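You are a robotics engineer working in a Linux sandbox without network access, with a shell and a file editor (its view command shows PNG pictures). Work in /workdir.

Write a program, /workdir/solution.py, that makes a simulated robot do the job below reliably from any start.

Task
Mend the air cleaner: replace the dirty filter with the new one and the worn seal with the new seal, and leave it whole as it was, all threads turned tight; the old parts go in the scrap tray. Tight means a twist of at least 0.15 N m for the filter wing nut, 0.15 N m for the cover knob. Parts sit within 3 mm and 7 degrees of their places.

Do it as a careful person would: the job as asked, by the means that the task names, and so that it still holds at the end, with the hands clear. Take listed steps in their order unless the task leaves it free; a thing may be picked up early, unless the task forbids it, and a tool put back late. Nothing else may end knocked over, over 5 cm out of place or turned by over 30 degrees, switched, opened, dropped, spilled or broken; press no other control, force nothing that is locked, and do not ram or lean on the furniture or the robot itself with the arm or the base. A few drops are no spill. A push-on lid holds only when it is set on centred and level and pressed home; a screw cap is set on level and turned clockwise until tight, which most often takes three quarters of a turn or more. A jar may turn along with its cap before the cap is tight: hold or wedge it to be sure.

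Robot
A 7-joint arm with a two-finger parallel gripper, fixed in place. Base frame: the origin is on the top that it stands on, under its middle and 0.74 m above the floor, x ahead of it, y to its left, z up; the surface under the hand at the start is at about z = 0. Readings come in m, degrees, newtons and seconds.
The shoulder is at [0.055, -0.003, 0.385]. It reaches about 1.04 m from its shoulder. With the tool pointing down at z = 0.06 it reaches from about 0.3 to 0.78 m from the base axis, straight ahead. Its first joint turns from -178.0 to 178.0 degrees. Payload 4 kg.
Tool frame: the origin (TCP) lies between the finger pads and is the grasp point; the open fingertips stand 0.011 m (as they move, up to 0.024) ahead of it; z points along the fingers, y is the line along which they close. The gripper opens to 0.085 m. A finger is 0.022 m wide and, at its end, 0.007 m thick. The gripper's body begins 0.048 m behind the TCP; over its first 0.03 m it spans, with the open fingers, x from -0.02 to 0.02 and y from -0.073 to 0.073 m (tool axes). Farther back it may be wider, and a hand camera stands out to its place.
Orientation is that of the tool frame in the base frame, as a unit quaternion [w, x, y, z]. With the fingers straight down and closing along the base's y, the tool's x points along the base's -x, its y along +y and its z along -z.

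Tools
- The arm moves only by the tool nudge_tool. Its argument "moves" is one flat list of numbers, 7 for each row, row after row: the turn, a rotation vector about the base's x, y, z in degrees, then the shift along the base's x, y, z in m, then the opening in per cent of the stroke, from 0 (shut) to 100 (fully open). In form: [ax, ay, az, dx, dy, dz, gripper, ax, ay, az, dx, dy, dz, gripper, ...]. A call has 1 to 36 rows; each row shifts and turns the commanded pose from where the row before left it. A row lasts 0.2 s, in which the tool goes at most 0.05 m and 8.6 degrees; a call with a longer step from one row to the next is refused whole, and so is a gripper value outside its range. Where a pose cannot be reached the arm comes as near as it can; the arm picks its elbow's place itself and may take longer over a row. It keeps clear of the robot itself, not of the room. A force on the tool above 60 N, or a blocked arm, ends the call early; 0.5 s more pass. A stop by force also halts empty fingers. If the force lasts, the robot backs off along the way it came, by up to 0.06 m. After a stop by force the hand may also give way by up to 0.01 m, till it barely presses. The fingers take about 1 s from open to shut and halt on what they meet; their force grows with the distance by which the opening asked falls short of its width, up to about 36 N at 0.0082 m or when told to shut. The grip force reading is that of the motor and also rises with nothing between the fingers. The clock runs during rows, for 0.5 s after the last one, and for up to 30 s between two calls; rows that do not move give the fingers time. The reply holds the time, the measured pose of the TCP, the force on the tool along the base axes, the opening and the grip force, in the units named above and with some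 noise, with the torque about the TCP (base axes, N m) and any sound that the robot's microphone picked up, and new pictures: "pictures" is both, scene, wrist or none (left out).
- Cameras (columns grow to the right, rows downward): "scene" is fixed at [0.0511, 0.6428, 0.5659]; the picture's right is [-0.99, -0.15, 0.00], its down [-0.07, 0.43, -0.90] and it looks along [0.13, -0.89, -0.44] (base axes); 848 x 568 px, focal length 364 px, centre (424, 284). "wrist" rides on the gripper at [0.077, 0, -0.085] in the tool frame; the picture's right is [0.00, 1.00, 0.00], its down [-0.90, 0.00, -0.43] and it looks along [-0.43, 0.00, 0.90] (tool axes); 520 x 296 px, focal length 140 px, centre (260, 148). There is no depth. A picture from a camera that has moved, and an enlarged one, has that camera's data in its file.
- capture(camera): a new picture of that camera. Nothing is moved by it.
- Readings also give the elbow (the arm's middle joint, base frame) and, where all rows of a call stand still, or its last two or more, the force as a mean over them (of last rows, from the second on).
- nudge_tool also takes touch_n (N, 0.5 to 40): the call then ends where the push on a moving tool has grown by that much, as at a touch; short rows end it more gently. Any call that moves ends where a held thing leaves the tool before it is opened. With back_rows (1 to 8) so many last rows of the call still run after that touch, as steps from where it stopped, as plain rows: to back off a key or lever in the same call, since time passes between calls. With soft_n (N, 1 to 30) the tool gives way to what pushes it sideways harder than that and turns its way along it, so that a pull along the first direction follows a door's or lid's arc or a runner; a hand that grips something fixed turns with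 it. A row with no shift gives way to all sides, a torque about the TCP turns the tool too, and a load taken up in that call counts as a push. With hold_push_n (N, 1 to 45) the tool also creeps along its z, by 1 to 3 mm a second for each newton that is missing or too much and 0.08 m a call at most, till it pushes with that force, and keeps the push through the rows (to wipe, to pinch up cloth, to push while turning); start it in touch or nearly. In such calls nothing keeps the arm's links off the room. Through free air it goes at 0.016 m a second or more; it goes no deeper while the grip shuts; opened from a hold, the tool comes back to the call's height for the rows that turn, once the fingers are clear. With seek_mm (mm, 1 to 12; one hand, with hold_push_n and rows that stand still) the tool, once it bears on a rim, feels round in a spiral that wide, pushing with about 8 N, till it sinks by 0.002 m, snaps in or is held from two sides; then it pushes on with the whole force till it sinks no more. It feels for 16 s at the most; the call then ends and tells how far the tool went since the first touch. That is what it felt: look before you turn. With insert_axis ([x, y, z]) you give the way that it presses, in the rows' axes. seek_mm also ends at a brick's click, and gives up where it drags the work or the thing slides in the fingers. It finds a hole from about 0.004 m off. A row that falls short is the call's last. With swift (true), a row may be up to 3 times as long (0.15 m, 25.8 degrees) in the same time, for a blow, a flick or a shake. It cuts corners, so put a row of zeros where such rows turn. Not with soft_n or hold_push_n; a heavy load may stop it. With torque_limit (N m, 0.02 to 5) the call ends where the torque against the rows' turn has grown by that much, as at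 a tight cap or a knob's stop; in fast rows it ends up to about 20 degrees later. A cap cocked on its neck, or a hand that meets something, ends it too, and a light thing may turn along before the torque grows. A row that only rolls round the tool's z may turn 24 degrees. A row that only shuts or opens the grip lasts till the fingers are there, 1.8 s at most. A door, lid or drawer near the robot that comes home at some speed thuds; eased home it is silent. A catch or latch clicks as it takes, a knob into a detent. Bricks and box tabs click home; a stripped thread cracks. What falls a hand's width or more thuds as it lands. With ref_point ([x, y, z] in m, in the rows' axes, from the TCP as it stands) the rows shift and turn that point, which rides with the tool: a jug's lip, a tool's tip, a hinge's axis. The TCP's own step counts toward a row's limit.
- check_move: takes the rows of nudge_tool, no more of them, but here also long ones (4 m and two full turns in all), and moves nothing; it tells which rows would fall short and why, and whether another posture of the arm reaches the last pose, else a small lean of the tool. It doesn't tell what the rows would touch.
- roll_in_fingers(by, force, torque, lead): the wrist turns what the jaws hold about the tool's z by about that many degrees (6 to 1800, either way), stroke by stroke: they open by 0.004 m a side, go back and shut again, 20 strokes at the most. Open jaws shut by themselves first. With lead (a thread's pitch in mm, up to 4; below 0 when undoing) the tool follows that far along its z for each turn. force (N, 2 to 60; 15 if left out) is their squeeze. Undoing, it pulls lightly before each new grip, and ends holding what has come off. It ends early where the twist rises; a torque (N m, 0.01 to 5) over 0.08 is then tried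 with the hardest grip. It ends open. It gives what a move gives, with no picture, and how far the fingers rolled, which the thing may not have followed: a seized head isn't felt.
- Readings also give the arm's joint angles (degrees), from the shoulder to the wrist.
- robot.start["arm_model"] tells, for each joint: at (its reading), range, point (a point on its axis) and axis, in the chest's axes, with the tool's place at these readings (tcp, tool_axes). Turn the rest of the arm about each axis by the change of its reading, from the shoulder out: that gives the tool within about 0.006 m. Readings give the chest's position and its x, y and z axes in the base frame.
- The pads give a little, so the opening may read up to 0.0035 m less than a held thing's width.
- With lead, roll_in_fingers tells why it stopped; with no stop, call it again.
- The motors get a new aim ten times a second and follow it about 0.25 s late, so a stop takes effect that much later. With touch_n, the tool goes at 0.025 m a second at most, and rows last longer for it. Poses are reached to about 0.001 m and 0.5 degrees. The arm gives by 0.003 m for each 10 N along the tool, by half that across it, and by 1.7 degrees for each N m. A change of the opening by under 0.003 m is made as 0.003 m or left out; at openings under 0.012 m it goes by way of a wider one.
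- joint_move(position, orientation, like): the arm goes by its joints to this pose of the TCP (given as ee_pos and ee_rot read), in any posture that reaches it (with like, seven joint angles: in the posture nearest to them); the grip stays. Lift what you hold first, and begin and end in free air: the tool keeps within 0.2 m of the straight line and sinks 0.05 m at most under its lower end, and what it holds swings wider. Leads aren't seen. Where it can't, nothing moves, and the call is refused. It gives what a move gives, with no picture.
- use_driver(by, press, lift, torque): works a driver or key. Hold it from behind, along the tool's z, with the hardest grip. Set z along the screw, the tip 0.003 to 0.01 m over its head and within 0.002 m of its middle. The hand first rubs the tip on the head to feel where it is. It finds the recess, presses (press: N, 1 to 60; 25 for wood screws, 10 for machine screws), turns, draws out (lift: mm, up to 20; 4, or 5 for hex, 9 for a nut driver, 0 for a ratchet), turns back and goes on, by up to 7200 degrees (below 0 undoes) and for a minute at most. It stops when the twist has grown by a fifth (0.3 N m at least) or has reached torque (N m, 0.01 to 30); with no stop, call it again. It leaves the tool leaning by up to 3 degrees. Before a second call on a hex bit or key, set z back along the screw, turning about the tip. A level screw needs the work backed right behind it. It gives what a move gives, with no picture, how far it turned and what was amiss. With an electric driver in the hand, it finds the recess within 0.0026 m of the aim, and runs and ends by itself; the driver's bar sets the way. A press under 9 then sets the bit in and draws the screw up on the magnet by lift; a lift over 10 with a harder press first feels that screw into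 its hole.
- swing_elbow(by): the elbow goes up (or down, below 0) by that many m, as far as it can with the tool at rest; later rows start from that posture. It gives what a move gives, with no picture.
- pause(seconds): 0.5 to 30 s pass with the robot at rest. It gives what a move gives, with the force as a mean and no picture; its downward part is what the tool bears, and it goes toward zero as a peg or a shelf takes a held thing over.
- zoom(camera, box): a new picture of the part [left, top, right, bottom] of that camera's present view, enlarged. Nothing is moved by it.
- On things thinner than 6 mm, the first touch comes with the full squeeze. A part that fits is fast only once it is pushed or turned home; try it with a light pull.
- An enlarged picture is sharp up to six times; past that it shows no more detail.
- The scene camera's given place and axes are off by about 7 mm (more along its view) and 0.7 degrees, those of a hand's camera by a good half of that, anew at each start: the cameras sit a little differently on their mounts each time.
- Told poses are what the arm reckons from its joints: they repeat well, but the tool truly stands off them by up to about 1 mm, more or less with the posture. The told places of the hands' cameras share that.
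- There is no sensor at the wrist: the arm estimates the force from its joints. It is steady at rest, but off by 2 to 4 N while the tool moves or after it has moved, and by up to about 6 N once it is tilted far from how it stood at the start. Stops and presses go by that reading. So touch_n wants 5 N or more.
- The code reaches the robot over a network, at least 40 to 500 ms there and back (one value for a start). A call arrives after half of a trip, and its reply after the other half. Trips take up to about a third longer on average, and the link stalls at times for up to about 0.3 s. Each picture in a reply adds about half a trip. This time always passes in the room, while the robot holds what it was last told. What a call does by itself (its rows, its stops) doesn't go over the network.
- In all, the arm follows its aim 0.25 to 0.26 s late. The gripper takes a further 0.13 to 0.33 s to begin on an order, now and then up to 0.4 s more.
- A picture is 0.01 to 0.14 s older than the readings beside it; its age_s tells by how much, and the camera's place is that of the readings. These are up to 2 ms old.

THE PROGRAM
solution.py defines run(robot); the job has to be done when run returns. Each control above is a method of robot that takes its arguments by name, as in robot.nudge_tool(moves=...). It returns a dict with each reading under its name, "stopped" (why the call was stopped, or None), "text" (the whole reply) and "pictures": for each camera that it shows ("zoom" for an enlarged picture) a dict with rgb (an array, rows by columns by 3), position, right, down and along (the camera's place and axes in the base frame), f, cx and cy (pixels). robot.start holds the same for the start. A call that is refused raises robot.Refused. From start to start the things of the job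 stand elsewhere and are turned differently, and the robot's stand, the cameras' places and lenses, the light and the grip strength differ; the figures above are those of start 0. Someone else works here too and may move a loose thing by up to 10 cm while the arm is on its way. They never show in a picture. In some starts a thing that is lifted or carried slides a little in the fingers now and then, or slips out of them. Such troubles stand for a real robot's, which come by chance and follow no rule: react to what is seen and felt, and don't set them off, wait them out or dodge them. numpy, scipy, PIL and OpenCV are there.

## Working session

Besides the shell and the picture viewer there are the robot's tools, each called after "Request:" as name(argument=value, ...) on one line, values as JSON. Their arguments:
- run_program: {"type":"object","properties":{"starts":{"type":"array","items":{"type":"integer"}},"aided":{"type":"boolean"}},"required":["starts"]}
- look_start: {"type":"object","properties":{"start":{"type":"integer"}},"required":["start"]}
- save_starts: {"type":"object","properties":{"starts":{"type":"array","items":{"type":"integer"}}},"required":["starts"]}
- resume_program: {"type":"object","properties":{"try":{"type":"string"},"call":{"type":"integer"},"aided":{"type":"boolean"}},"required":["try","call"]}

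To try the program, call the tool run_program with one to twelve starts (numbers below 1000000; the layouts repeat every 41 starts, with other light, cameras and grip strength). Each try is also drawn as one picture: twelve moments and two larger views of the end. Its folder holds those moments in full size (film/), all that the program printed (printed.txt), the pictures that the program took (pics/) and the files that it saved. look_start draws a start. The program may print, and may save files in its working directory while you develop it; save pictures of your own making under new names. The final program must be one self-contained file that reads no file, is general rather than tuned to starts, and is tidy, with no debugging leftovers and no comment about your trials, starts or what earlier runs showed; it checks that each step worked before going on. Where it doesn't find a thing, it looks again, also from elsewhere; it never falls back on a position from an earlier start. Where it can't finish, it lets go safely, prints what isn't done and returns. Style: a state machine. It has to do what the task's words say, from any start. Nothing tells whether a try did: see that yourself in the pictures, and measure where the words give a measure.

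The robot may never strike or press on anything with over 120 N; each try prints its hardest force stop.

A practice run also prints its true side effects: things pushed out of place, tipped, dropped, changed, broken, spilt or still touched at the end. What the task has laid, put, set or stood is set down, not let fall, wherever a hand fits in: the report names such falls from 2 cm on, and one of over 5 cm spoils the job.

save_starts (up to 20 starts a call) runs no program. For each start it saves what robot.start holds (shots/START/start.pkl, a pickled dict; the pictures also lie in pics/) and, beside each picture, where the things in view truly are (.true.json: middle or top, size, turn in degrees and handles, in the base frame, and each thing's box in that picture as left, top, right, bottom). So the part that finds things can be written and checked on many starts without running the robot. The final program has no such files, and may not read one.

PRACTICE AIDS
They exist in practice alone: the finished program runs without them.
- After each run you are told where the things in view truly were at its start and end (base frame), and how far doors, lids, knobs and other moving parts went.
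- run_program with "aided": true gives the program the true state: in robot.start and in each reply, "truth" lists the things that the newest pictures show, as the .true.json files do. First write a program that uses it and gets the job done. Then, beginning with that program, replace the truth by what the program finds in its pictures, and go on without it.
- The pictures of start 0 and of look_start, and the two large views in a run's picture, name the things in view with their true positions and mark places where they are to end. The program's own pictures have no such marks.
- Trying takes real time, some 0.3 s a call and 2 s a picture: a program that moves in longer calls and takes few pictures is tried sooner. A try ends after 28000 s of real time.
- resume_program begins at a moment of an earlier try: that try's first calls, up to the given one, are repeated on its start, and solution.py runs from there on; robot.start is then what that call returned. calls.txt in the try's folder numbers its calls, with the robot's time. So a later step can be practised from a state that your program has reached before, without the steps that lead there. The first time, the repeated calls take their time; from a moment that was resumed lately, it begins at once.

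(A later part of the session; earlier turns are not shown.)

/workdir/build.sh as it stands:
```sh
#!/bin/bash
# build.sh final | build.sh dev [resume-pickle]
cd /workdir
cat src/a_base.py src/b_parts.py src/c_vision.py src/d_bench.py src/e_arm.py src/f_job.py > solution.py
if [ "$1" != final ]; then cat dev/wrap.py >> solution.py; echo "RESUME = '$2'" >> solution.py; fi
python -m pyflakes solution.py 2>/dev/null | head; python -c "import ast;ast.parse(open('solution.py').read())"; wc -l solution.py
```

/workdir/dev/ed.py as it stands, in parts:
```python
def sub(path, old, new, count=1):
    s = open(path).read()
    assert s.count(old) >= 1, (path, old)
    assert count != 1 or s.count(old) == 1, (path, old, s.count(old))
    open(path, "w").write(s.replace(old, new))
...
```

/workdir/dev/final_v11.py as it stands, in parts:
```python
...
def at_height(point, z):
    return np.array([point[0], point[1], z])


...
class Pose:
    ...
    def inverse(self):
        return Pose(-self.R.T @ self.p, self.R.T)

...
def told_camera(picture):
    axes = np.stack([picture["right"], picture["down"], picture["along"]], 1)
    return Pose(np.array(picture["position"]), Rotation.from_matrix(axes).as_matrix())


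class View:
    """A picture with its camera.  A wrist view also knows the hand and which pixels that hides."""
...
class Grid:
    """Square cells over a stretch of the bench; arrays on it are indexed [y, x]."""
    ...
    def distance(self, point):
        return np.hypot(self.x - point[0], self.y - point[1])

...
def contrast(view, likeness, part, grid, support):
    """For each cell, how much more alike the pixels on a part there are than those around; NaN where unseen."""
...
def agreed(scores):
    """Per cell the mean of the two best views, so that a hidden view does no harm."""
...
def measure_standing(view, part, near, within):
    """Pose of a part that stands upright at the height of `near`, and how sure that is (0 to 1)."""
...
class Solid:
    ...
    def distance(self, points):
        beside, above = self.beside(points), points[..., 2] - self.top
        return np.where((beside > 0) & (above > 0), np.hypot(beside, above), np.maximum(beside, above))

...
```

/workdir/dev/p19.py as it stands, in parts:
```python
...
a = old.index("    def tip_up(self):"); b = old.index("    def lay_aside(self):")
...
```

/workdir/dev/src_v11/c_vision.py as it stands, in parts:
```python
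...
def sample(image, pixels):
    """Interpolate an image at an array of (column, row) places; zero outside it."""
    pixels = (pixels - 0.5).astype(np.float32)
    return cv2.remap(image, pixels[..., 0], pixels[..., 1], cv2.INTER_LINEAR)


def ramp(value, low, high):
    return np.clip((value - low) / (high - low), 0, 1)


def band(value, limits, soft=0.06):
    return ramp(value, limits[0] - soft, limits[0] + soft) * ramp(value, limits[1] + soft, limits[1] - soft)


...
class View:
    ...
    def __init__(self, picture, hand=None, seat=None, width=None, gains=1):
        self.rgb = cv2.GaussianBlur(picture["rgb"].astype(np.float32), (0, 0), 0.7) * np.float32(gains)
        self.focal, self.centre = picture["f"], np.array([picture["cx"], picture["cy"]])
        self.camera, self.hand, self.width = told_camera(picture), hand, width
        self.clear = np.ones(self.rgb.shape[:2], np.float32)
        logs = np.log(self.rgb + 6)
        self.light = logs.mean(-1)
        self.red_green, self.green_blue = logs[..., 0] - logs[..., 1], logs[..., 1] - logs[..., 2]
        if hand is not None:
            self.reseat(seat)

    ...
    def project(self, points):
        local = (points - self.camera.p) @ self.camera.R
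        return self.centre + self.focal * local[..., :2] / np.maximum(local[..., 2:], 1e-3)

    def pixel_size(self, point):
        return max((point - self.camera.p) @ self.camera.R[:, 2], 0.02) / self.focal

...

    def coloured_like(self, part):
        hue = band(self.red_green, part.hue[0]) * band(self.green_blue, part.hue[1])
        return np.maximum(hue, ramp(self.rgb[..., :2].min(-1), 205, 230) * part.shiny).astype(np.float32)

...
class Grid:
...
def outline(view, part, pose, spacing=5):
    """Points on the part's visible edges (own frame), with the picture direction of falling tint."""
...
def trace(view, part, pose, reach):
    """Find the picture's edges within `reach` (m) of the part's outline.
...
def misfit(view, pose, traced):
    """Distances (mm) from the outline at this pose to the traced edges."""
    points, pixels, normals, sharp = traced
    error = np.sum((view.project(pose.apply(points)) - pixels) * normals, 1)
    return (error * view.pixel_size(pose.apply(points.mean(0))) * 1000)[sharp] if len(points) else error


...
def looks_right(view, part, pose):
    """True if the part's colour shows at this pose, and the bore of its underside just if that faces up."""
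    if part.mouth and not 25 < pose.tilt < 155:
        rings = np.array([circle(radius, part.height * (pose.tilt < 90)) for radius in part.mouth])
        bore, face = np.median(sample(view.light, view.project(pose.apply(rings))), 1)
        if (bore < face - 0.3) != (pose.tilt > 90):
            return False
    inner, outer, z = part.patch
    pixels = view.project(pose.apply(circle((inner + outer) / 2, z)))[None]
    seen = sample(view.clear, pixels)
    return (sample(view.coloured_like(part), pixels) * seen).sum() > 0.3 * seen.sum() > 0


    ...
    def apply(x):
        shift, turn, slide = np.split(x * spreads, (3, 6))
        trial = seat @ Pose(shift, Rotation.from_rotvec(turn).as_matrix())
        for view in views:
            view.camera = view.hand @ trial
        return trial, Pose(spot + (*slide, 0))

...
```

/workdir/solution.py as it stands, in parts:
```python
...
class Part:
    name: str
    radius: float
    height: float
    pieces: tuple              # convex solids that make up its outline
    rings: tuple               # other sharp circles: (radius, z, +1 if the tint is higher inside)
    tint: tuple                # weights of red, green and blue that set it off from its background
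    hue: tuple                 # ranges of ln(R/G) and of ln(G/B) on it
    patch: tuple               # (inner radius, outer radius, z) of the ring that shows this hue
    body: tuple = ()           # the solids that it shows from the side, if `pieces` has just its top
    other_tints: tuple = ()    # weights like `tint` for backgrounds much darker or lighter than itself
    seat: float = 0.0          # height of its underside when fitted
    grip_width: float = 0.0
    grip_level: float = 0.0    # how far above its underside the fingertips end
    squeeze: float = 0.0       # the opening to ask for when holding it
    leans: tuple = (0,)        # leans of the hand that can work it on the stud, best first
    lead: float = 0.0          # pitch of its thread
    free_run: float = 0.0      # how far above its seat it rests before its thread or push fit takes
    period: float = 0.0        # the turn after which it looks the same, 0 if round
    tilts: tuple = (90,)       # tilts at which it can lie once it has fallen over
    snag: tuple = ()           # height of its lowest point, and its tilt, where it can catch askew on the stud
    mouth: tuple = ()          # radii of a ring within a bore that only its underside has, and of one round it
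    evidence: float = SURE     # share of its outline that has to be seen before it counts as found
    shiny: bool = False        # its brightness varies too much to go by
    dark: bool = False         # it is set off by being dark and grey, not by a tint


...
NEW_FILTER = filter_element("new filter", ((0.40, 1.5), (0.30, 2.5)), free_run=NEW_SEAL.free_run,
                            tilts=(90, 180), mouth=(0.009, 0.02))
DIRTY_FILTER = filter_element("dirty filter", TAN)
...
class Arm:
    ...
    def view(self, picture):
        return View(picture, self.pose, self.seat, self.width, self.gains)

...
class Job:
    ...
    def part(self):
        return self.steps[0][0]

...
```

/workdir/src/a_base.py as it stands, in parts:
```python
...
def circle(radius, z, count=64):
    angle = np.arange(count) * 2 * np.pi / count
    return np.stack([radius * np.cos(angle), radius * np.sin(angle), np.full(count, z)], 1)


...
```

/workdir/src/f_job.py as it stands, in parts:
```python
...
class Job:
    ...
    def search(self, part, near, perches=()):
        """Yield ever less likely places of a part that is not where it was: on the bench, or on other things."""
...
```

View /workdir/view/c.jpg

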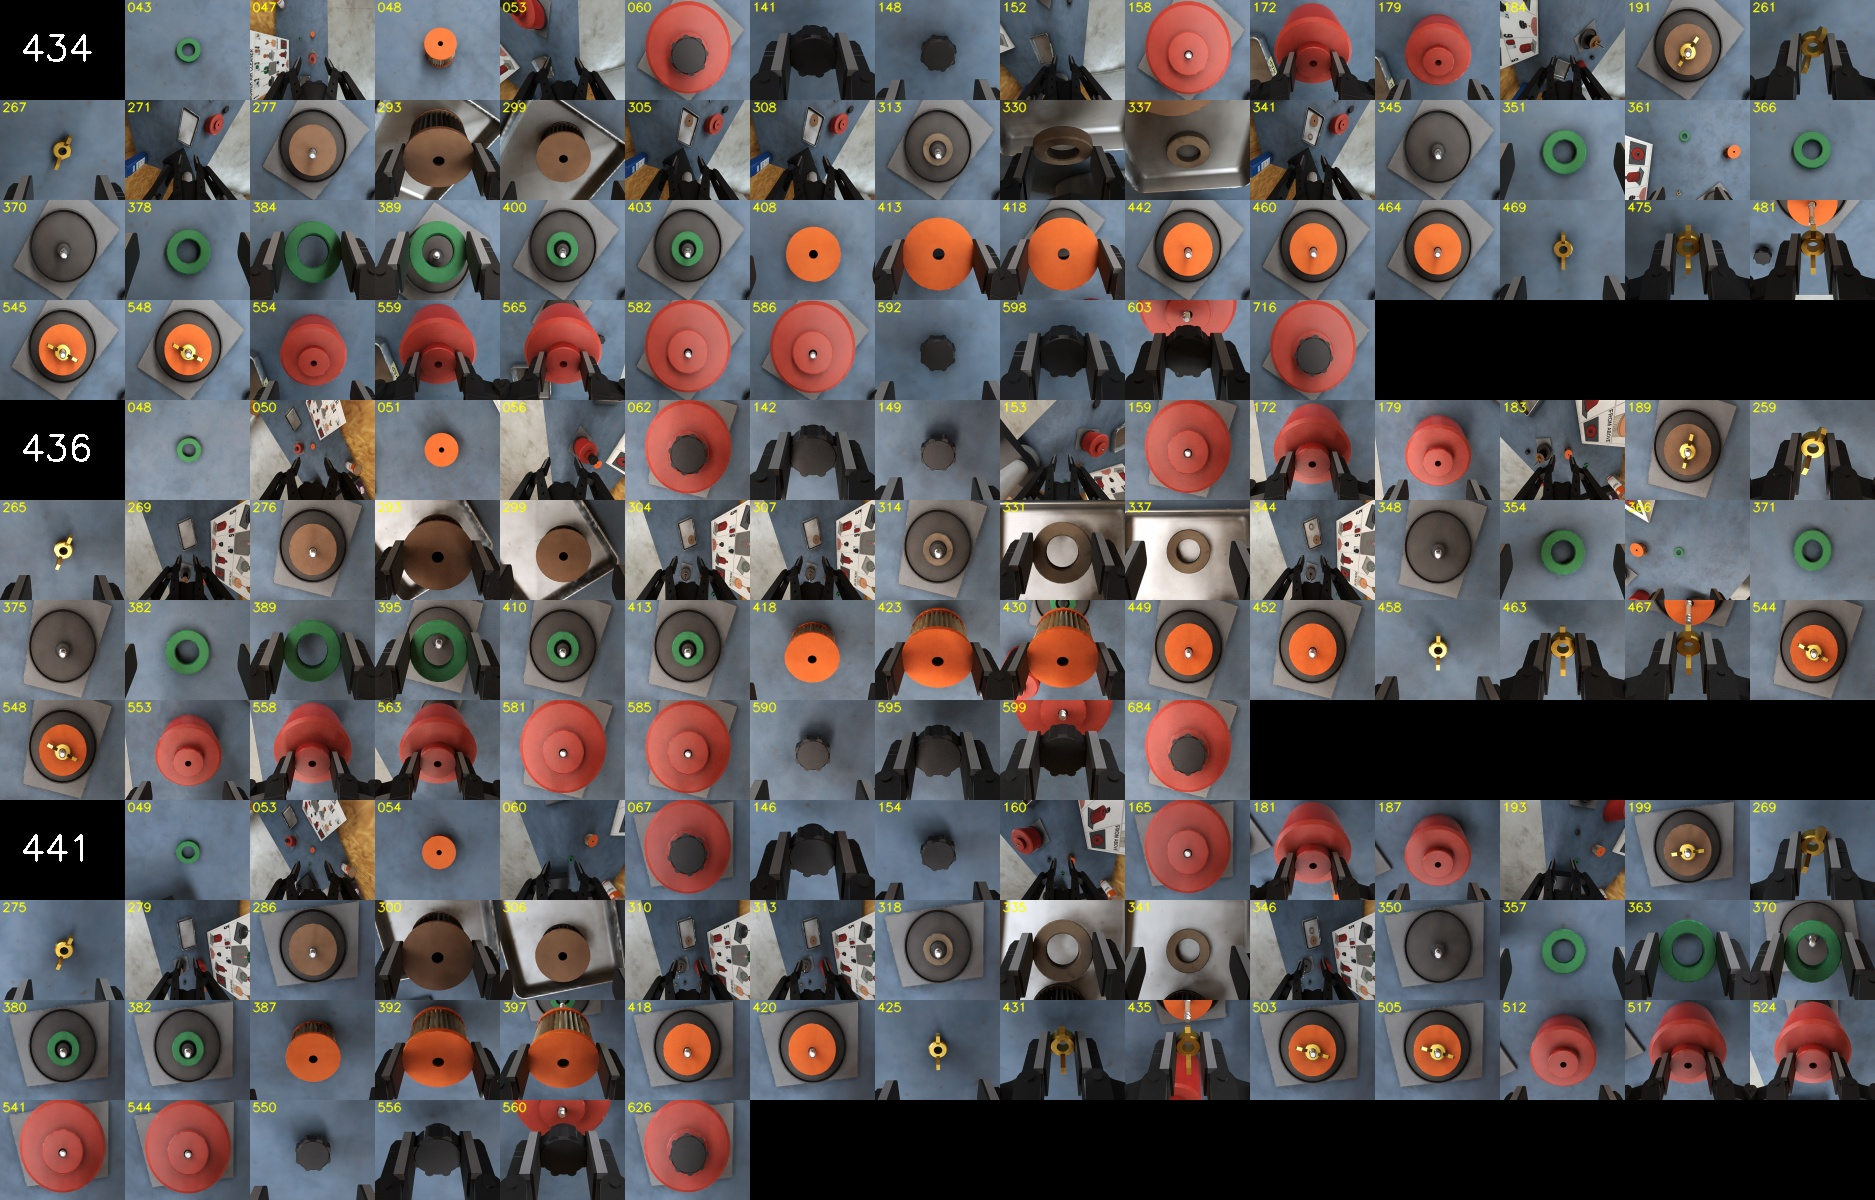

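```bash
cd /workdir && cat dev/ed.py && cat > dev/p31.py <<'EOF'
from ed import *
sub(V, '''        self.red_green, self.green_blue = logs[..., 0] - logs[..., 1], logs[..., 1] - logs[..., 2]
''', '''        self.red_green, self.green_blue = logs[..., 0] - logs[..., 1], logs[..., 1] - logs[..., 2]
        self.glare = ramp(picture["rgb"][..., 0].astype(np.float32), 230, 250)
''')
sub(V, '''    def coloured_like(self, part):
        hue = band(self.red_green, part.hue[0]) * band(self.green_blue, part.hue[1])
''', '''    def coloured_like(self, part, lost_red=0.0):
        """How much each pixel has the part's hue.  Where glare cuts red off, its log may be `lost_red` higher."""
        red_green = np.clip(sum(part.hue[0]) / 2, self.red_green, self.red_green + lost_red * self.glare)
        hue = band(red_green, part.hue[0]) * band(self.green_blue, part.hue[1])
''')
sub(V, '''sample(view.coloured_like(part), pixels) * seen)''', '''sample(view.coloured_like(part, 0.35), pixels) * seen)''')
EOF
(cd dev && python p31.py) && ./build.sh final && cp solution.py dev/cand_v12.py && cp dev/final_v11.py solution.py && diff dev/final_v11.py dev/cand_v12.py; sed -n '/    def likelihood/,/    def chart_bare/p' src/d_bench.py | head -40; sed -n '/^def contrast/,/^def outline/p' src/c_vision.py; cat runs/088_start433/pics/000_wrist.json
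```

```text
def sub(path, old, new, count=1):
    s = open(path).read()
    assert s.count(old) >= 1, (path, old)
    assert count != 1 or s.count(old) == 1, (path, old, s.count(old))
    open(path, "w").write(s.replace(old, new))
A, P, V, B, R, J = ("/workdir/src/%s.py" % n for n in ("a_base", "b_parts", "c_vision", "d_bench", "e_arm", "f_job"))
2084 solution.py
317a318
>         self.glare = ramp(picture["rgb"][..., 0].astype(np.float32), 230, 250)
355,356c356,359
<     def coloured_like(self, part):
<         hue = band(self.red_green, part.hue[0]) * band(self.green_blue, part.hue[1])
---
>     def coloured_like(self, part, lost_red=0.0):
>         """How much each pixel has the part's hue.  Where glare cuts red off, its log may be `lost_red` higher."""
>         red_green = np.clip(sum(part.hue[0]) / 2, self.red_green, self.red_green + lost_red * self.glare)
>         hue = band(red_green, part.hue[0]) * band(self.green_blue, part.hue[1])
562c565
<     return (sample(view.coloured_like(part), pixels) * seen).sum() > 0.3 * seen.sum() > 0
---
>     return (sample(view.coloured_like(part, 0.35), pixels) * seen).sum() > 0.3 * seen.sum() > 0
    def likelihood(self, part, views, near=None):
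        """A grid, and how likely the part is on each cell: by its colour and the bare bench around it."""
        step = max(0.0025, part.radius / 8)
        grid = Grid((0.25, 0), (0.9, 1.05), step) if near is None else Grid(near, 0.25, step)
        cells, whole_cleaner = self.grid.pixels(grid.points()), part is PAN or part in self.stack
        support = part.seat if whole_cleaner else 0.0
        others = self.parts((part, PAN) if whole_cleaner else (part,))
        score = agreed([contrast(view.without(others), view.coloured_like(part) * (view.dark() if part.dark else 1),
                                 part, grid, support) for view in views])
        reach = Grid((0, 0), 0.16, 0.01).distance((0, 0)) - (PLATE_RADIUS if whole_cleaner else part.radius)
        around, _ = mean_over((reach > 0.015) & (reach < 0.05), self.known(), np.ones_like(self.bare))
        score *= 0.4 + 0.6 * ramp(sample(around, cells), 0.2, 0.7)
        if self.tray is not None and not whole_cleaner:
            others = self.solids((part,))
            strays = [contrast(view.without(others), 1 - view.bench_top(), part, grid, 0) for view in views]
            score += np.maximum(agreed(strays), 0) * sample(self.bare, cells)
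        return grid, np.where(abs(grid.distance(SHOULDER) - 0.58) < 0.46, score, -1)

    def spot(self, part, views):
        """The most likely place of a part, and its score."""
        grid, score = self.likelihood(part, views)
        return grid.best(score)

    def parking(self, part, near, rejected=()):
        """Places to set a part aside, best first: near a point, with room all round and out of the way."""
        cells = self.grid.points()
        room = ndimage.distance_transform_edt(self.bare) * self.grid.step
        for solid in self.solids((part,)):
            room = np.minimum(room, solid.beside(cells))
        for other, pose in self.loose.items():
            if other in (NEW_SEAL, NEW_FILTER) and part is COVER:
                lane = Pose(pose.p, rot_z(bearing(pose.p))) @ Pose(np.array([-0.08, 0, 0]))
                room = np.minimum(room, Solid(lane, 0, half=(0.08, 0.02)).beside(cells))
        for place in rejected:
            room = np.minimum(room, self.grid.distance(place))
        reach = self.grid.distance(SHOULDER)
        score = (np.minimum(room - part.radius, 0.055 if part is COVER else 0.075) - 0.15 * self.grid.distance(near)
                 - np.maximum(0, abs(reach - 0.47) - 0.14))
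        score[abs(np.arctan2(self.grid.y, self.grid.x - SHOULDER[0])) > math.radians(98)] = -1
        places = []
def contrast(view, likeness, part, grid, support):
    """For each cell, how much more alike the pixels on a part there are than those around; NaN where unseen."""
    inner, outer, z = part.patch
    margin = PLATE_RADIUS if part is PAN else part.radius * 1.1
    reach = Grid((0, 0), math.ceil(margin * 1.5 / grid.step) * grid.step, grid.step).distance((0, 0))
    pixels = view.project(grid.points(support + z))
    colour, valid = sample(likeness, pixels), sample(view.clear, pixels)
    inside, share = mean_over((reach >= inner) & (reach <= outer), colour, valid)
    around, _ = mean_over((reach >= margin) & (reach <= margin * 1.5), colour, valid)
    return np.where(share > 0.6, inside - around, np.nan)


def agreed(scores):
    """Per cell the mean of the two best views, so that a hidden view does no harm."""
    ranked = -np.sort(-np.array(scores), axis=0)
    best = np.nan_to_num(ranked[0], nan=-1.0)
    if len(scores) == 1:
        return best
    return (best + np.where(np.isnan(ranked[1]), 0.6 * best, ranked[1])) / 2


def outline(view, part, pose, spacing=5):
{"position": [0.1871, -0.3281, 0.4121], "right": [-0.0044, 1.0, -0.0033], "down": [0.9024, 0.0054, 0.4311], "along": [0.4311, -0.0011, -0.9024], "f": 139.6, "cx": 260.0, "cy": 148.0, "age_s": 0.048}
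```

```bash
cd /workdir && cat > dev/glare_test.py <<'EOF'
import sys, glob, json, cv2, numpy as np, importlib.util
def load(path, name):
    spec = importlib.util.spec_from_file_location(name, path); m = importlib.util.module_from_spec(spec); sys.modules[name] = m; spec.loader.exec_module(m); return m
old, new = load('/workdir/dev/final_v11.py', 'old'), load('/workdir/dev/cand_v12.py', 'new')
def pic(f, gain=1):
    d = json.load(open(f[:-3] + 'json')); d['rgb'] = (cv2.imread(f)[..., ::-1] * gain).clip(0, 255).astype(np.uint8); return d
def view(m, f, gain=1):
    p = pic(f, gain)
    if 'scene' in f: return m.View(p)
    seat = m.Pose(np.array([.077, 0, -.085]), m.Rotation.from_matrix(np.array([[0, 1, 0], [-.903, 0, -.43], [-.43, 0, .903]]).T).as_matrix())
    return m.View(p, m.told_camera(p) @ seat.inverse(), seat, .085)
def place(m, f):
    v = view(m, f); w = ((v.red_green > .15) & (v.green_blue > .3)); w[:, :130] = w[:, -130:] = 0
    y, x = np.nonzero(cv2.erode(w.astype(np.uint8), np.ones((15, 15))))
    ray = v.camera.R @ [*((np.array([x.mean(), y.mean()]) - v.centre) / v.focal), 1]
    return m.at_height(v.camera.p + ray * (.048 - v.camera.p[2]) / ray[2], 0)
for f in ['088_start433/049', '088_start433/092', '088_start433/176', '088_start433/222', '077_start396/049', '072_start328/049', '077_start390/051', '088_start440/051', '085_start421/055']:
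    r, n = f.split('/'); f = f'/workdir/runs/{r}/pics/{n}_zoom.png'; near = place(old, f)
    print(r, n, *['| x%.2f old %.2f new %.2f' % (g, *(m.measure_standing(view(m, f, g), m.NEW_FILTER, near, .025)[1] for m in (old, new))) for g in (1, 1.15)])
    if n not in ('049', '051', '055'): continue
    fs = sorted(glob.glob(f'/workdir/runs/{r}/pics/0[0-4]*_wrist.png'))[1:7] + sorted(glob.glob(f'/workdir/runs/{r}/pics/00*_scene.png'))[1:]
    grid = new.Grid((0.25, 0), (0.9, 1.05), 0.0036); there = grid.distance(near) < .03
    for g in (1, 1.2, 1.4):
        vs = [view(new, x, g) for x in fs]; out = []
        for lost in (0, .35):
            sc = new.agreed([new.contrast(v, v.coloured_like(new.NEW_FILTER, lost), new.NEW_FILTER, grid, 0) for v in vs])
            sc = np.where(abs(grid.distance(new.SHOULDER) - .58) < .46, sc, -1)
            out.append('lost %.2f: there %.2f elsewhere %.2f' % (lost, sc[there].max(), sc[grid.distance(near) > .06].max()))
        print('     search x%.1f' % g, *out, sep=' | ')
EOF
python dev/glare_test.py 2>&1 | tail -40; grep -n "^SURE" src/*.py
```

```text
088_start433 049 | x1.00 old 0.00 new 0.45 | x1.15 old 0.00 new 0.39
     search x1.0 | lost 0.00: there 0.96 elsewhere 0.36 | lost 0.35: there 0.96 elsewhere 0.36
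     search x1.2 | lost 0.00: there 0.87 elsewhere 0.37 | lost 0.35: there 0.95 elsewhere 0.62
     search x1.4 | lost 0.00: there 0.53 elsewhere 0.38 | lost 0.35: there 0.96 elsewhere 0.56
088_start433 092 | x1.00 old 0.00 new 0.46 | x1.15 old 0.00 new 0.38
088_start433 176 | x1.00 old 0.00 new 0.51 | x1.15 old 0.00 new 0.42
088_start433 222 | x1.00 old 0.00 new 0.46 | x1.15 old 0.00 new 0.42
077_start396 049 | x1.00 old 0.80 new 0.80 | x1.15 old 0.00 new 0.49
     search x1.0 | lost 0.00: there 0.95 elsewhere 0.18 | lost 0.35: there 0.95 elsewhere 0.18
     search x1.2 | lost 0.00: there 0.95 elsewhere 0.19 | lost 0.35: there 0.96 elsewhere 0.19
     search x1.4 | lost 0.00: there 0.86 elsewhere 0.19 | lost 0.35: there 0.95 elsewhere 0.20
072_start328 049 | x1.00 old 0.49 new 0.49 | x1.15 old 0.00 new 0.40
     search x1.0 | lost 0.00: there 0.96 elsewhere 0.35 | lost 0.35: there 0.96 elsewhere 0.35
     search x1.2 | lost 0.00: there 0.67 elsewhere 0.37 | lost 0.35: there 0.95 elsewhere 0.34
     search x1.4 | lost 0.00: there 0.16 elsewhere 0.25 | lost 0.35: there 0.95 elsewhere 0.58
077_start390 051 | x1.00 old 0.70 new 0.70 | x1.15 old 0.00 new 0.51
     search x1.0 | lost 0.00: there 0.98 elsewhere 0.28 | lost 0.35: there 0.98 elsewhere 0.33
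     search x1.2 | lost 0.00: there 0.98 elsewhere 0.29 | lost 0.35: there 0.98 elsewhere 0.34
     search x1.4 | lost 0.00: there 0.66 elsewhere 0.30 | lost 0.35: there 0.98 elsewhere 0.47
088_start440 051 | x1.00 old 0.50 new 0.50 | x1.15 old 0.00 new 0.43
     search x1.0 | lost 0.00: there 0.78 elsewhere 0.61 | lost 0.35: there 0.78 elsewhere 0.61
     search x1.2 | lost 0.00: there 0.78 elsewhere 0.61 | lost 0.35: there 0.78 elsewhere 0.61
     search x1.4 | lost 0.00: there 0.53 elsewhere 0.61 | lost 0.35: there 0.78 elsewhere 0.61
085_start421 055 | x1.00 old 0.78 new 0.78 | x1.15 old 0.73 new 0.73
     search x1.0 | lost 0.00: there 0.96 elsewhere 0.40 | lost 0.35: there 0.96 elsewhere 0.40
     search x1.2 | lost 0.00: there 0.96 elsewhere 0.40 | lost 0.35: there 0.96 elsewhere 0.40
     search x1.4 | lost 0.00: there 0.96 elsewhere 0.40 | lost 0.35: there 0.96 elsewhere 0.40
src/b_parts.py:7:SURE = 0.42            # share of an outline that a picture has to bear out
```

```bash
cd /workdir && sed -n '/^def outline/,/^def turns_of/p' src/c_vision.py && cat > dev/glare2.py <<'EOF'
exec(open('/workdir/dev/glare_test.py').read().split("for f in ['088")[0])
m = new; ims = []
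for f in ['088_start433/049', '072_start328/049', '088_start440/051', '085_start421/055']:
    r, n = f.split('/'); f = f'/workdir/runs/{r}/pics/{n}_zoom.png'; near = place(old, f); v = view(m, f)
    pose, sure = m.measure_standing(v, m.NEW_FILTER, near, .025)
    tr = m.trace(v, m.NEW_FILTER, pose, .001); mis = m.misfit(v, pose, tr)
    print(r, sure, 'px mm %.2f' % (v.pixel_size(pose.p + (0, 0, .048)) * 1e3), [np.shape(t) for t in tr]); print(np.round(mis, 1)[::2])
    im = cv2.resize(v.rgb[..., ::-1].astype(np.uint8), None, fx=5, fy=5, interpolation=cv2.INTER_CUBIC)
    for u in v.project(pose.apply(m.outline(v, m.NEW_FILTER, pose)[0])): cv2.circle(im, tuple(int(x) for x in u * 5), 2, (0, 160, 0), -1)
    c = (v.project(pose.p + (0, 0, .04)) * 5).astype(int); ims.append(im[c[1] - 350:c[1] + 350, c[0] - 350:c[0] + 350])
cv2.imwrite('/workdir/view/a.jpg', np.vstack([np.hstack(ims[:2]), np.hstack(ims[2:])]))
EOF
python dev/glare2.py
```

```text
def outline(view, part, pose, spacing=5):
    """Points on the part's visible edges (own frame), with the picture direction of falling tint."""
    eye = pose.inverse().apply(view.camera.p)
    hulls, points, normals = [], [np.zeros((0, 3))], [np.zeros((0, 2))]
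    for piece in part.pieces:
        pixels = view.project(pose.apply(piece))
        order = cv2.convexHull(pixels.astype(np.float32), returnPoints=False)[:, 0]
        hulls.append((piece[order], pixels[order]))

    def uncovered(found, skip=None):
        pixels = view.project(pose.apply(found))
        keep = np.ones(len(found), bool)
        for index, (_, hull) in enumerate(hulls):
            if index != skip:
                contour = hull.astype(np.float32)
                keep &= [cv2.pointPolygonTest(contour, tuple(map(float, p)), True) < -1.5 for p in pixels]
        return keep

    for index, (corners, pixels) in enumerate(hulls):
        sides = np.roll(pixels, -1, 0) - pixels
        lengths = np.linalg.norm(sides, axis=1) + 1e-9
        ends = np.cumsum(lengths)
        along = np.arange(spacing / 2, ends[-1], max(spacing, ends[-1] / 1000))
        side = np.searchsorted(ends, along)
        share = (1 - (ends[side] - along) / lengths[side])[:, None]
        found = corners[side] * (1 - share) + np.roll(corners, -1, 0)[side] * share
        normal = sides[side][:, ::-1] * (1, -1) / lengths[side][:, None]
        normal *= np.sign(np.sum((pixels[side] - pixels.mean(0)) * normal, 1))[:, None]
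        keep = uncovered(found, index) if len(found) else np.zeros(0, bool)
        points.append(found[keep])
        normals.append(normal[keep])
    for radius, z, sign in part.rings:
        count = int(np.clip(2 * np.pi * radius / view.pixel_size(pose.p) / spacing, 12, 120))
        found = circle(radius, z, count)
        pixels = view.project(pose.apply(found))
        normal = (np.roll(pixels, -1, 0) - np.roll(pixels, 1, 0))[:, ::-1] * (1, -1)
        normal *= sign * np.sign(np.sum((pixels - pixels.mean(0)) * normal, 1))[:, None]
        normal /= np.linalg.norm(normal, axis=1, keepdims=True) + 1e-9
        # A bore's wall shows only where it faces the camera, its dark depth only where it does not.
        facing = np.sum((found - eye)[:, :2] * found[:, :2], 1) / radius / abs(eye[2] - z)
        keep = facing > 0.05 if part is PAN else (facing < 0.05) | (radius < 0.01)
        points.append(found[keep])
        normals.append(normal[keep])
    points, normals = np.vstack(points), np.vstack(normals)
    if len(points):
        keep = sample(view.clear, view.project(pose.apply(points))[None])[0] > 0.99
        points, normals = points[keep], normals[keep]
    return points, normals


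def trace(view, part, pose, reach):
    """Find the picture's edges within `reach` (m) of the part's outline.

    Returns the model points, the pixels found for them, their normals and which ones are sharp.
    """
    points, normals = outline(view, part, pose)
    if not len(points):
        return points, normals, normals, np.zeros(0, bool)
    pixels = view.project(pose.apply(points))
    span = max(2.0, reach / view.pixel_size(pose.apply(UP * part.height)))
    steps = np.arange(-span - 1, span + 1.01, 0.5)
    places = pixels[:, None] + normals[:, None] * steps[:, None]
    profile = sample(view.tinted(part), places)
    valid = sample(view.clear, places) > 0.99
    fall = (profile[:, :-4] - profile[:, 4:]) * (valid[:, :-4] & valid[:, 4:])
    steps = steps[2:-2]
    peak = np.clip(np.argmax(fall * (1 - 0.4 * (steps / span) ** 2), 1), 1, len(steps) - 2)
    before, top, after = (fall[np.arange(len(peak)), peak + k] for k in (-1, 0, 1))
    offset = steps[peak] + 0.25 * np.clip((before - after) / np.minimum(before - 2 * top + after, -1e-6), -2, 2)
    sharp = (top > 3.5) & (top >= before) & (top >= after)
    return points, pixels + normals * offset[:, None], normals, sharp


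def misfit(view, pose, traced):
    """Distances (mm) from the outline at this pose to the traced edges."""
    points, pixels, normals, sharp = traced
    error = np.sum((view.project(pose.apply(points)) - pixels) * normals, 1)
    return (error * view.pixel_size(pose.apply(points.mean(0))) * 1000)[sharp] if len(points) else error


def fit_outline(view, part, place, spreads, reach):
    """Adjust the numbers that `place` turns into a pose until the outline lies on the picture's edges.

    `spreads` says how far from zero each number is likely to be.  Returns the numbers and the share
    of the outline that the picture bears out.
    """
    spreads = np.array(spreads, float)
    scaled = np.zeros(len(spreads))
    for stage in (reach, reach / 2, reach / 4, 0.001, 0.001):
        traced = trace(view, part, place(scaled * spreads), stage)
        if traced[3].sum() < 10:
            return scaled * spreads, 0.0
        scaled = least_squares(lambda x: np.r_[misfit(view, place(x * spreads), traced), 0.3 * x], scaled,
                               loss="cauchy", f_scale=max(0.25, stage * 200), max_nfev=25).x
    pose = place(scaled * spreads)
    traced = trace(view, part, pose, 0.002)
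    close = abs(misfit(view, pose, traced)) < max(0.5, 700 * view.pixel_size(pose.p))
    return scaled * spreads, close.sum() / max(len(traced[3]), 25)


def best_overlay(view, part, poses, shifts):
    """The pose and the shift, of those given, that lay the outline best on the picture's edges."""
    step = np.linalg.norm(shifts[1] - shifts[0]) / view.pixel_size(poses[0].p)
    tint = cv2.GaussianBlur(view.tinted(part), (0, 0), max(0.8, 0.5 * step))
    fall = -np.dstack([cv2.Sobel(tint, -1, 1, 0), cv2.Sobel(tint, -1, 0, 1)]) / 8
    fall *= (view.clear / np.sqrt((fall ** 2).sum(-1) + (4 / max(2, step)) ** 2))[..., None]
    best = -1.0, poses[0], shifts[0]
    for pose in poses:
        points, normals = outline(view, part, pose, spacing=8)
        if len(points) >= 10:
            agreement = (sample(fall, view.project(pose.apply(points) + shifts[:, None])) * normals).sum(-1)
            scores = (np.maximum(agreement, 0) ** 3).mean(1)
            if scores.max() > best[0]:
                best = scores.max(), pose, shifts[scores.argmax()]
    return best[1:]


def turns_of(part, pose):
088_start433 0.4473684210526316 px mm 0.57 [(76, 3), (76, 2), (76, 2), (76,)]
[-0.6 -0.6  0.1 -0.3 -0.3 -0.3 -0.3 -0.1  0.2  0.1  0.1 -0.  -0.1 -0.3
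 -0.4 -1.  -0.4 -0.1]
072_start328 0.4931506849315068 px mm 0.60 [(73, 3), (73, 2), (73, 2), (73,)]
[-0.1 -0.1  0.1 -0.  -0.2  0.   0.   0.   0.   0.  -0.  -0.2 -0.4 -0.6
  0.  -0.3 -0. ]
088_start440 0.5 px mm 0.60 [(72, 3), (72, 2), (72, 2), (72,)]
[-0.4 -0.8 -0.6 -0.4 -0.3 -0.1 -0.   0.1  0.1  0.1  0.1  0.1 -0.1 -0.1
 -0.3 -0.3 -0.1 -0.4]
085_start421 0.782051282051282 px mm 0.56 [(78, 3), (78, 2), (78, 2), (78,)]
[-0.   0.  -0.  -0.3  0.1  0.2  0.1  0.3  0.3 -0.1  0.   0.   0.  -0.
  0.1  0.1  0.1  0.1  0.1  0.1  0.   0.  -0.  -0.6 -0.6]
```

View /workdir/view/a.jpg

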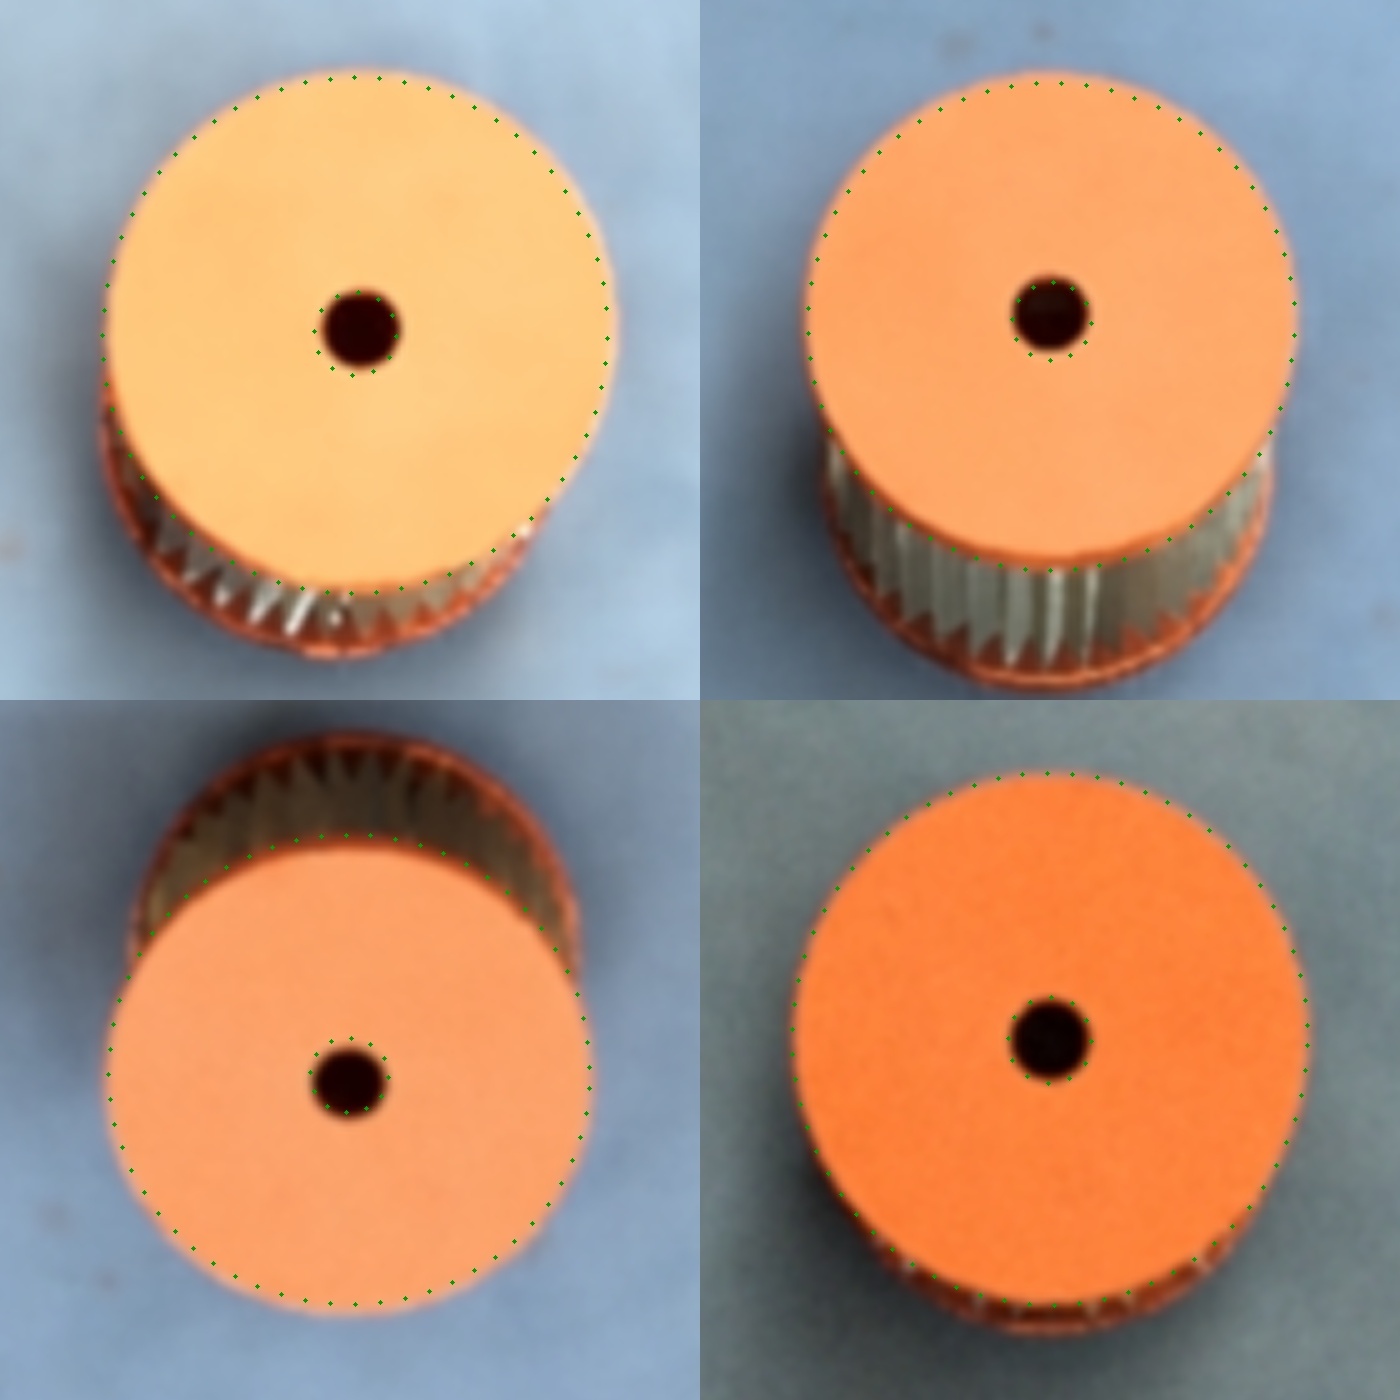

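```bash
cd /workdir && cat > dev/surveys.py <<'EOF'
import glob, re, os, collections
rows = collections.defaultdict(list)
for log in sorted(glob.glob('runs/0[6-8]*_start*/log.txt')):
    state = None
    for l in open(log):
        if ' STATE ' in l: state = l.split('STATE')[1].split()[0]
        m = re.search(r'#(\d+)  M (new seal|new filter|dirty filter|worn seal|cover|knob|wing nut) \[.*sure (\d\.\d+)', l)
        if m: rows[(state, m[2])].append((float(m[3]), log.split('/')[1], m[1]))
for k in sorted(rows, key=str):
    v = sorted(rows[k]); pos = [x for x in v if x[0] > 0]
    print(k, len(v), 'zeros', len(v) - len(pos), 'low', [(s, r[4:].replace('start', '') + '#' + n) for s, r, n in pos[:4]], 'med', pos[len(pos) // 2][0] if pos else None)
print([s for s, *_ in sorted(rows[('survey', 'new filter')]) if s > 0][:25])
print([s for s, *_ in sorted(rows[('survey', 'new seal')]) if s > 0][:25])
EOF
python dev/surveys.py
```

```text
('check', 'cover') 123 zeros 0 low [(0.55, '305#651'), (0.6, '305#651'), (0.79, '305#140'), (0.8, '258#171')] med 0.96
('check', 'dirty filter') 28 zeros 0 low [(0.79, '255#250'), (0.81, '418#256'), (0.82, '386#259'), (0.83, '249#296')] med 0.91
('check', 'knob') 93 zeros 0 low [(0.32, '398#656'), (0.33, '249#680'), (0.35, '250#595'), (0.35, '255#607')] med 0.93
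('check', 'new filter') 60 zeros 30 low [(0.6, '246#393'), (0.85, '408#369'), (0.88, '418#360'), (0.89, '247#435')] med 0.93
('check', 'new seal') 60 zeros 2 low [(0.17, '305#319'), (0.24, '247#392'), (0.25, '414#336'), (0.25, '418#326')] med 0.48
('check', 'wing nut') 94 zeros 0 low [(0.47, '254#484'), (0.48, '253#506'), (0.5, '249#267'), (0.51, '398#476')] med 0.66
('check', 'worn seal') 29 zeros 0 low [(0.41, '248#311'), (0.7, '254#308'), (0.77, '305#280'), (0.78, '251#380')] med 0.94
('find', 'cover') 6 zeros 0 low [(0.4, '254#509'), (0.95, '256#522'), (0.96, '256#168'), (0.97, '247#548')] med 0.97
('find', 'dirty filter') 2 zeros 0 low [(0.92, '260#257'), (0.94, '256#246')] med 0.94
('find', 'knob') 8 zeros 0 low [(0.34, '251#109'), (0.34, '254#108'), (0.35, '250#112'), (0.43, '256#108')] med 0.96
('find', 'new filter') 8 zeros 0 low [(0.16, '256#404'), (0.21, '256#404'), (0.22, '255#349'), (0.25, '253#396')] med 0.26
('find', 'new seal') 10 zeros 2 low [(0.18, '251#441'), (0.34, '254#346'), (0.34, '251#321'), (0.39, '257#350')] med 0.4
('find', 'wing nut') 10 zeros 0 low [(0.65, '249#218'), (0.65, '257#218'), (0.67, '255#391'), (0.67, '257#218')] med 0.71
('find', 'worn seal') 14 zeros 12 low [(0.28, '246#284'), (0.47, '246#284')] med 0.47
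('lift_off', 'cover') 70 zeros 0 low [(0.41, '254#541'), (0.41, '254#541'), (0.89, '305#121'), (0.93, '256#150')] med 0.98
('lift_off', 'dirty filter') 34 zeros 0 low [(0.82, '305#225'), (0.85, '246#233'), (0.85, '256#283'), (0.86, '255#231')] med 0.91
('lift_off', 'worn seal') 66 zeros 13 low [(0.01, '417#278'), (0.03, '248#289'), (0.03, '251#264'), (0.04, '256#287')] med 0.62
('look_ahead', 'cover') 37 zeros 0 low [(0.9, '305#478'), (0.91, '305#654'), (0.95, '255#534'), (0.96, '251#530')] med 0.98
('pick_up', 'cover') 40 zeros 1 low [(0.81, '248#488'), (0.84, '254#492'), (0.88, '254#573'), (0.89, '398#485')] med 0.96
('pick_up', 'knob') 36 zeros 0 low [(0.89, '415#502'), (0.92, '250#553'), (0.92, '400#515'), (0.92, '414#544')] med 0.96
('pick_up', 'new filter') 32 zeros 0 low [(0.79, '255#330'), (0.86, '408#342'), (0.88, '249#419'), (0.88, '257#360')] med 0.92
('pick_up', 'new seal') 36 zeros 0 low [(0.65, '253#345'), (0.69, '247#305'), (0.71, '246#330'), (0.71, '254#324')] med 0.96
('pick_up', 'wing nut') 32 zeros 0 low [(0.48, '249#463'), (0.6, '254#413'), (0.62, '257#398'), (0.62, '260#407')] med 0.78
('pick_up', 'worn seal') 1 zeros 0 low [(0.96, '249#354')] med 0.96
('press', 'cover') 24 zeros 0 low [(0.39, '254#511'), (0.39, '254#511'), (0.4, '254#522'), (0.43, '254#522')] med 0.97
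('press', 'new filter') 14 zeros 1 low [(0.11, '256#406'), (0.18, '253#398'), (0.2, '406#388'), (0.22, '256#406')] med 0.25
('survey', 'cover') 94 zeros 7 low [(0.01, '1110#25'), (0.02, '251#23'), (0.04, '2087#19'), (0.08, '2089#19')] med 0.52
('survey', 'new filter') 80 zeros 5 low [(0.6, '418#39'), (0.64, '1220#49'), (0.65, '2067#39'), (0.65, '2081#42')] med 0.82
('survey', 'new seal') 75 zeros 0 low [(0.77, '317#39'), (0.78, '2057#38'), (0.78, '2068#42'), (0.8, '2058#40')] med 0.9
('tighten', 'wing nut') 4 zeros 0 low [(0.64, '260#429'), (0.71, '255#395'), (0.73, '260#429'), (0.8, '255#395')] med 0.73
('unscrew', 'cover') 37 zeros 0 low [(0.86, '254#117'), (0.87, '255#48'), (0.88, '305#41'), (0.88, '248#53')] med 0.91
('unscrew', 'knob') 74 zeros 0 low [(0.32, '256#40'), (0.34, '247#45'), (0.35, '250#123'), (0.35, '248#53')] med 0.84
('unscrew', 'wing nut') 70 zeros 0 low [(0.47, '254#177'), (0.5, '260#159'), (0.51, '253#153'), (0.51, '250#163')] med 0.64
[0.6, 0.64, 0.65, 0.65, 0.66, 0.67, 0.67, 0.69, 0.69, 0.71, 0.71, 0.72, 0.73, 0.73, 0.74, 0.74, 0.75, 0.75, 0.76, 0.76, 0.76, 0.77, 0.78, 0.79, 0.79]
[0.77, 0.78, 0.78, 0.8, 0.81, 0.82, 0.82, 0.83, 0.84, 0.84, 0.84, 0.85, 0.86, 0.86, 0.86, 0.86, 0.86, 0.86, 0.87, 0.87, 0.87, 0.88, 0.88, 0.88, 0.88]
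```

```bash
cd /workdir && cat > dev/p32.py <<'EOF'
from ed import *
sub(V, '''    def coloured_like(self, part, lost_red=0.0):
        """How much each pixel has the part's hue.  Where glare cuts red off, its log may be `lost_red` higher."""
        red_green = np.clip(sum(part.hue[0]) / 2, self.red_green, self.red_green + lost_red * self.glare)
        hue = band(red_green, part.hue[0]) * band(self.green_blue, part.hue[1])
''', '''    def coloured_like(self, part):
        hue = band(self.red_green + part.lost_red * self.glare, part.hue[0]) * band(self.green_blue, part.hue[1])
''')
sub(V, "view.coloured_like(part, 0.35)", "view.coloured_like(part)")
sub(P, '''    shiny: bool = False ''', '''    lost_red: float = 0.0      # what its ln(R/G) may lose where glare takes red to the top of the camera's range
    shiny: bool = False ''')
sub(P, "tilts=(90, 180), mouth=(0.009, 0.02))", "tilts=(90, 180), mouth=(0.009, 0.02), lost_red=0.35)")
EOF
(cd dev && python p32.py) && ./build.sh final && cp solution.py dev/cand_v12.py && diff dev/final_v11.py dev/cand_v12.py; awk 'length>120' solution.py | wc -l; cat dev/only_survey.py; ./build.sh dev; cat dev/only_survey.py >> solution.py
```

```text
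2083 solution.py
184a185
>     lost_red: float = 0.0      # what its ln(R/G) may lose where glare takes red to the top of the camera's range
220c221
<                             tilts=(90, 180), mouth=(0.009, 0.02))
---
>                             tilts=(90, 180), mouth=(0.009, 0.02), lost_red=0.35)
317a319
>         self.glare = ramp(picture["rgb"][..., 0].astype(np.float32), 230, 250)
356c358
<         hue = band(self.red_green, part.hue[0]) * band(self.green_blue, part.hue[1])
---
>         hue = band(self.red_green + part.lost_red * self.glare, part.hue[0]) * band(self.green_blue, part.hue[1])
0
def _stop(self):
    b = self.bench; T = _S["truth"]
    print(*["%s e%.0f" % (p.name[4], apart(q.p, T[p.name]["centre"]) * 1e3) for p, q in b.loose.items()], *_SURES, "t%.0f" % _S["t"])
    self.steps.clear(); return State.DONE
Job.choose = _stop
_SURES = []
_hook(Job, "measure_loose", lambda s, r, part, place: _SURES.append("%s%.2f" % (part.name[4], r[1])))
def run(robot):
    job = _S["job"] = Job(_Spy(robot)); job.run()
def _stop2(self):
    if self.patience == PATIENCE and "MAST" in globals():
        for ang, r, z in ((92, .45, .42), (100, .45, .3), (100, .55, .42), (92, .4, .42), (105, .45, .42), (92, .5, .42), (110, .36, .3)):
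            try: self.travel(Pose(polar(ang, r, z), tool_axes(ang)))
            except Exception as e: print("NO", ang, r, z, str(e)[:60])
    return _stop(self)
Job.choose = _stop2
2240 solution.py
```

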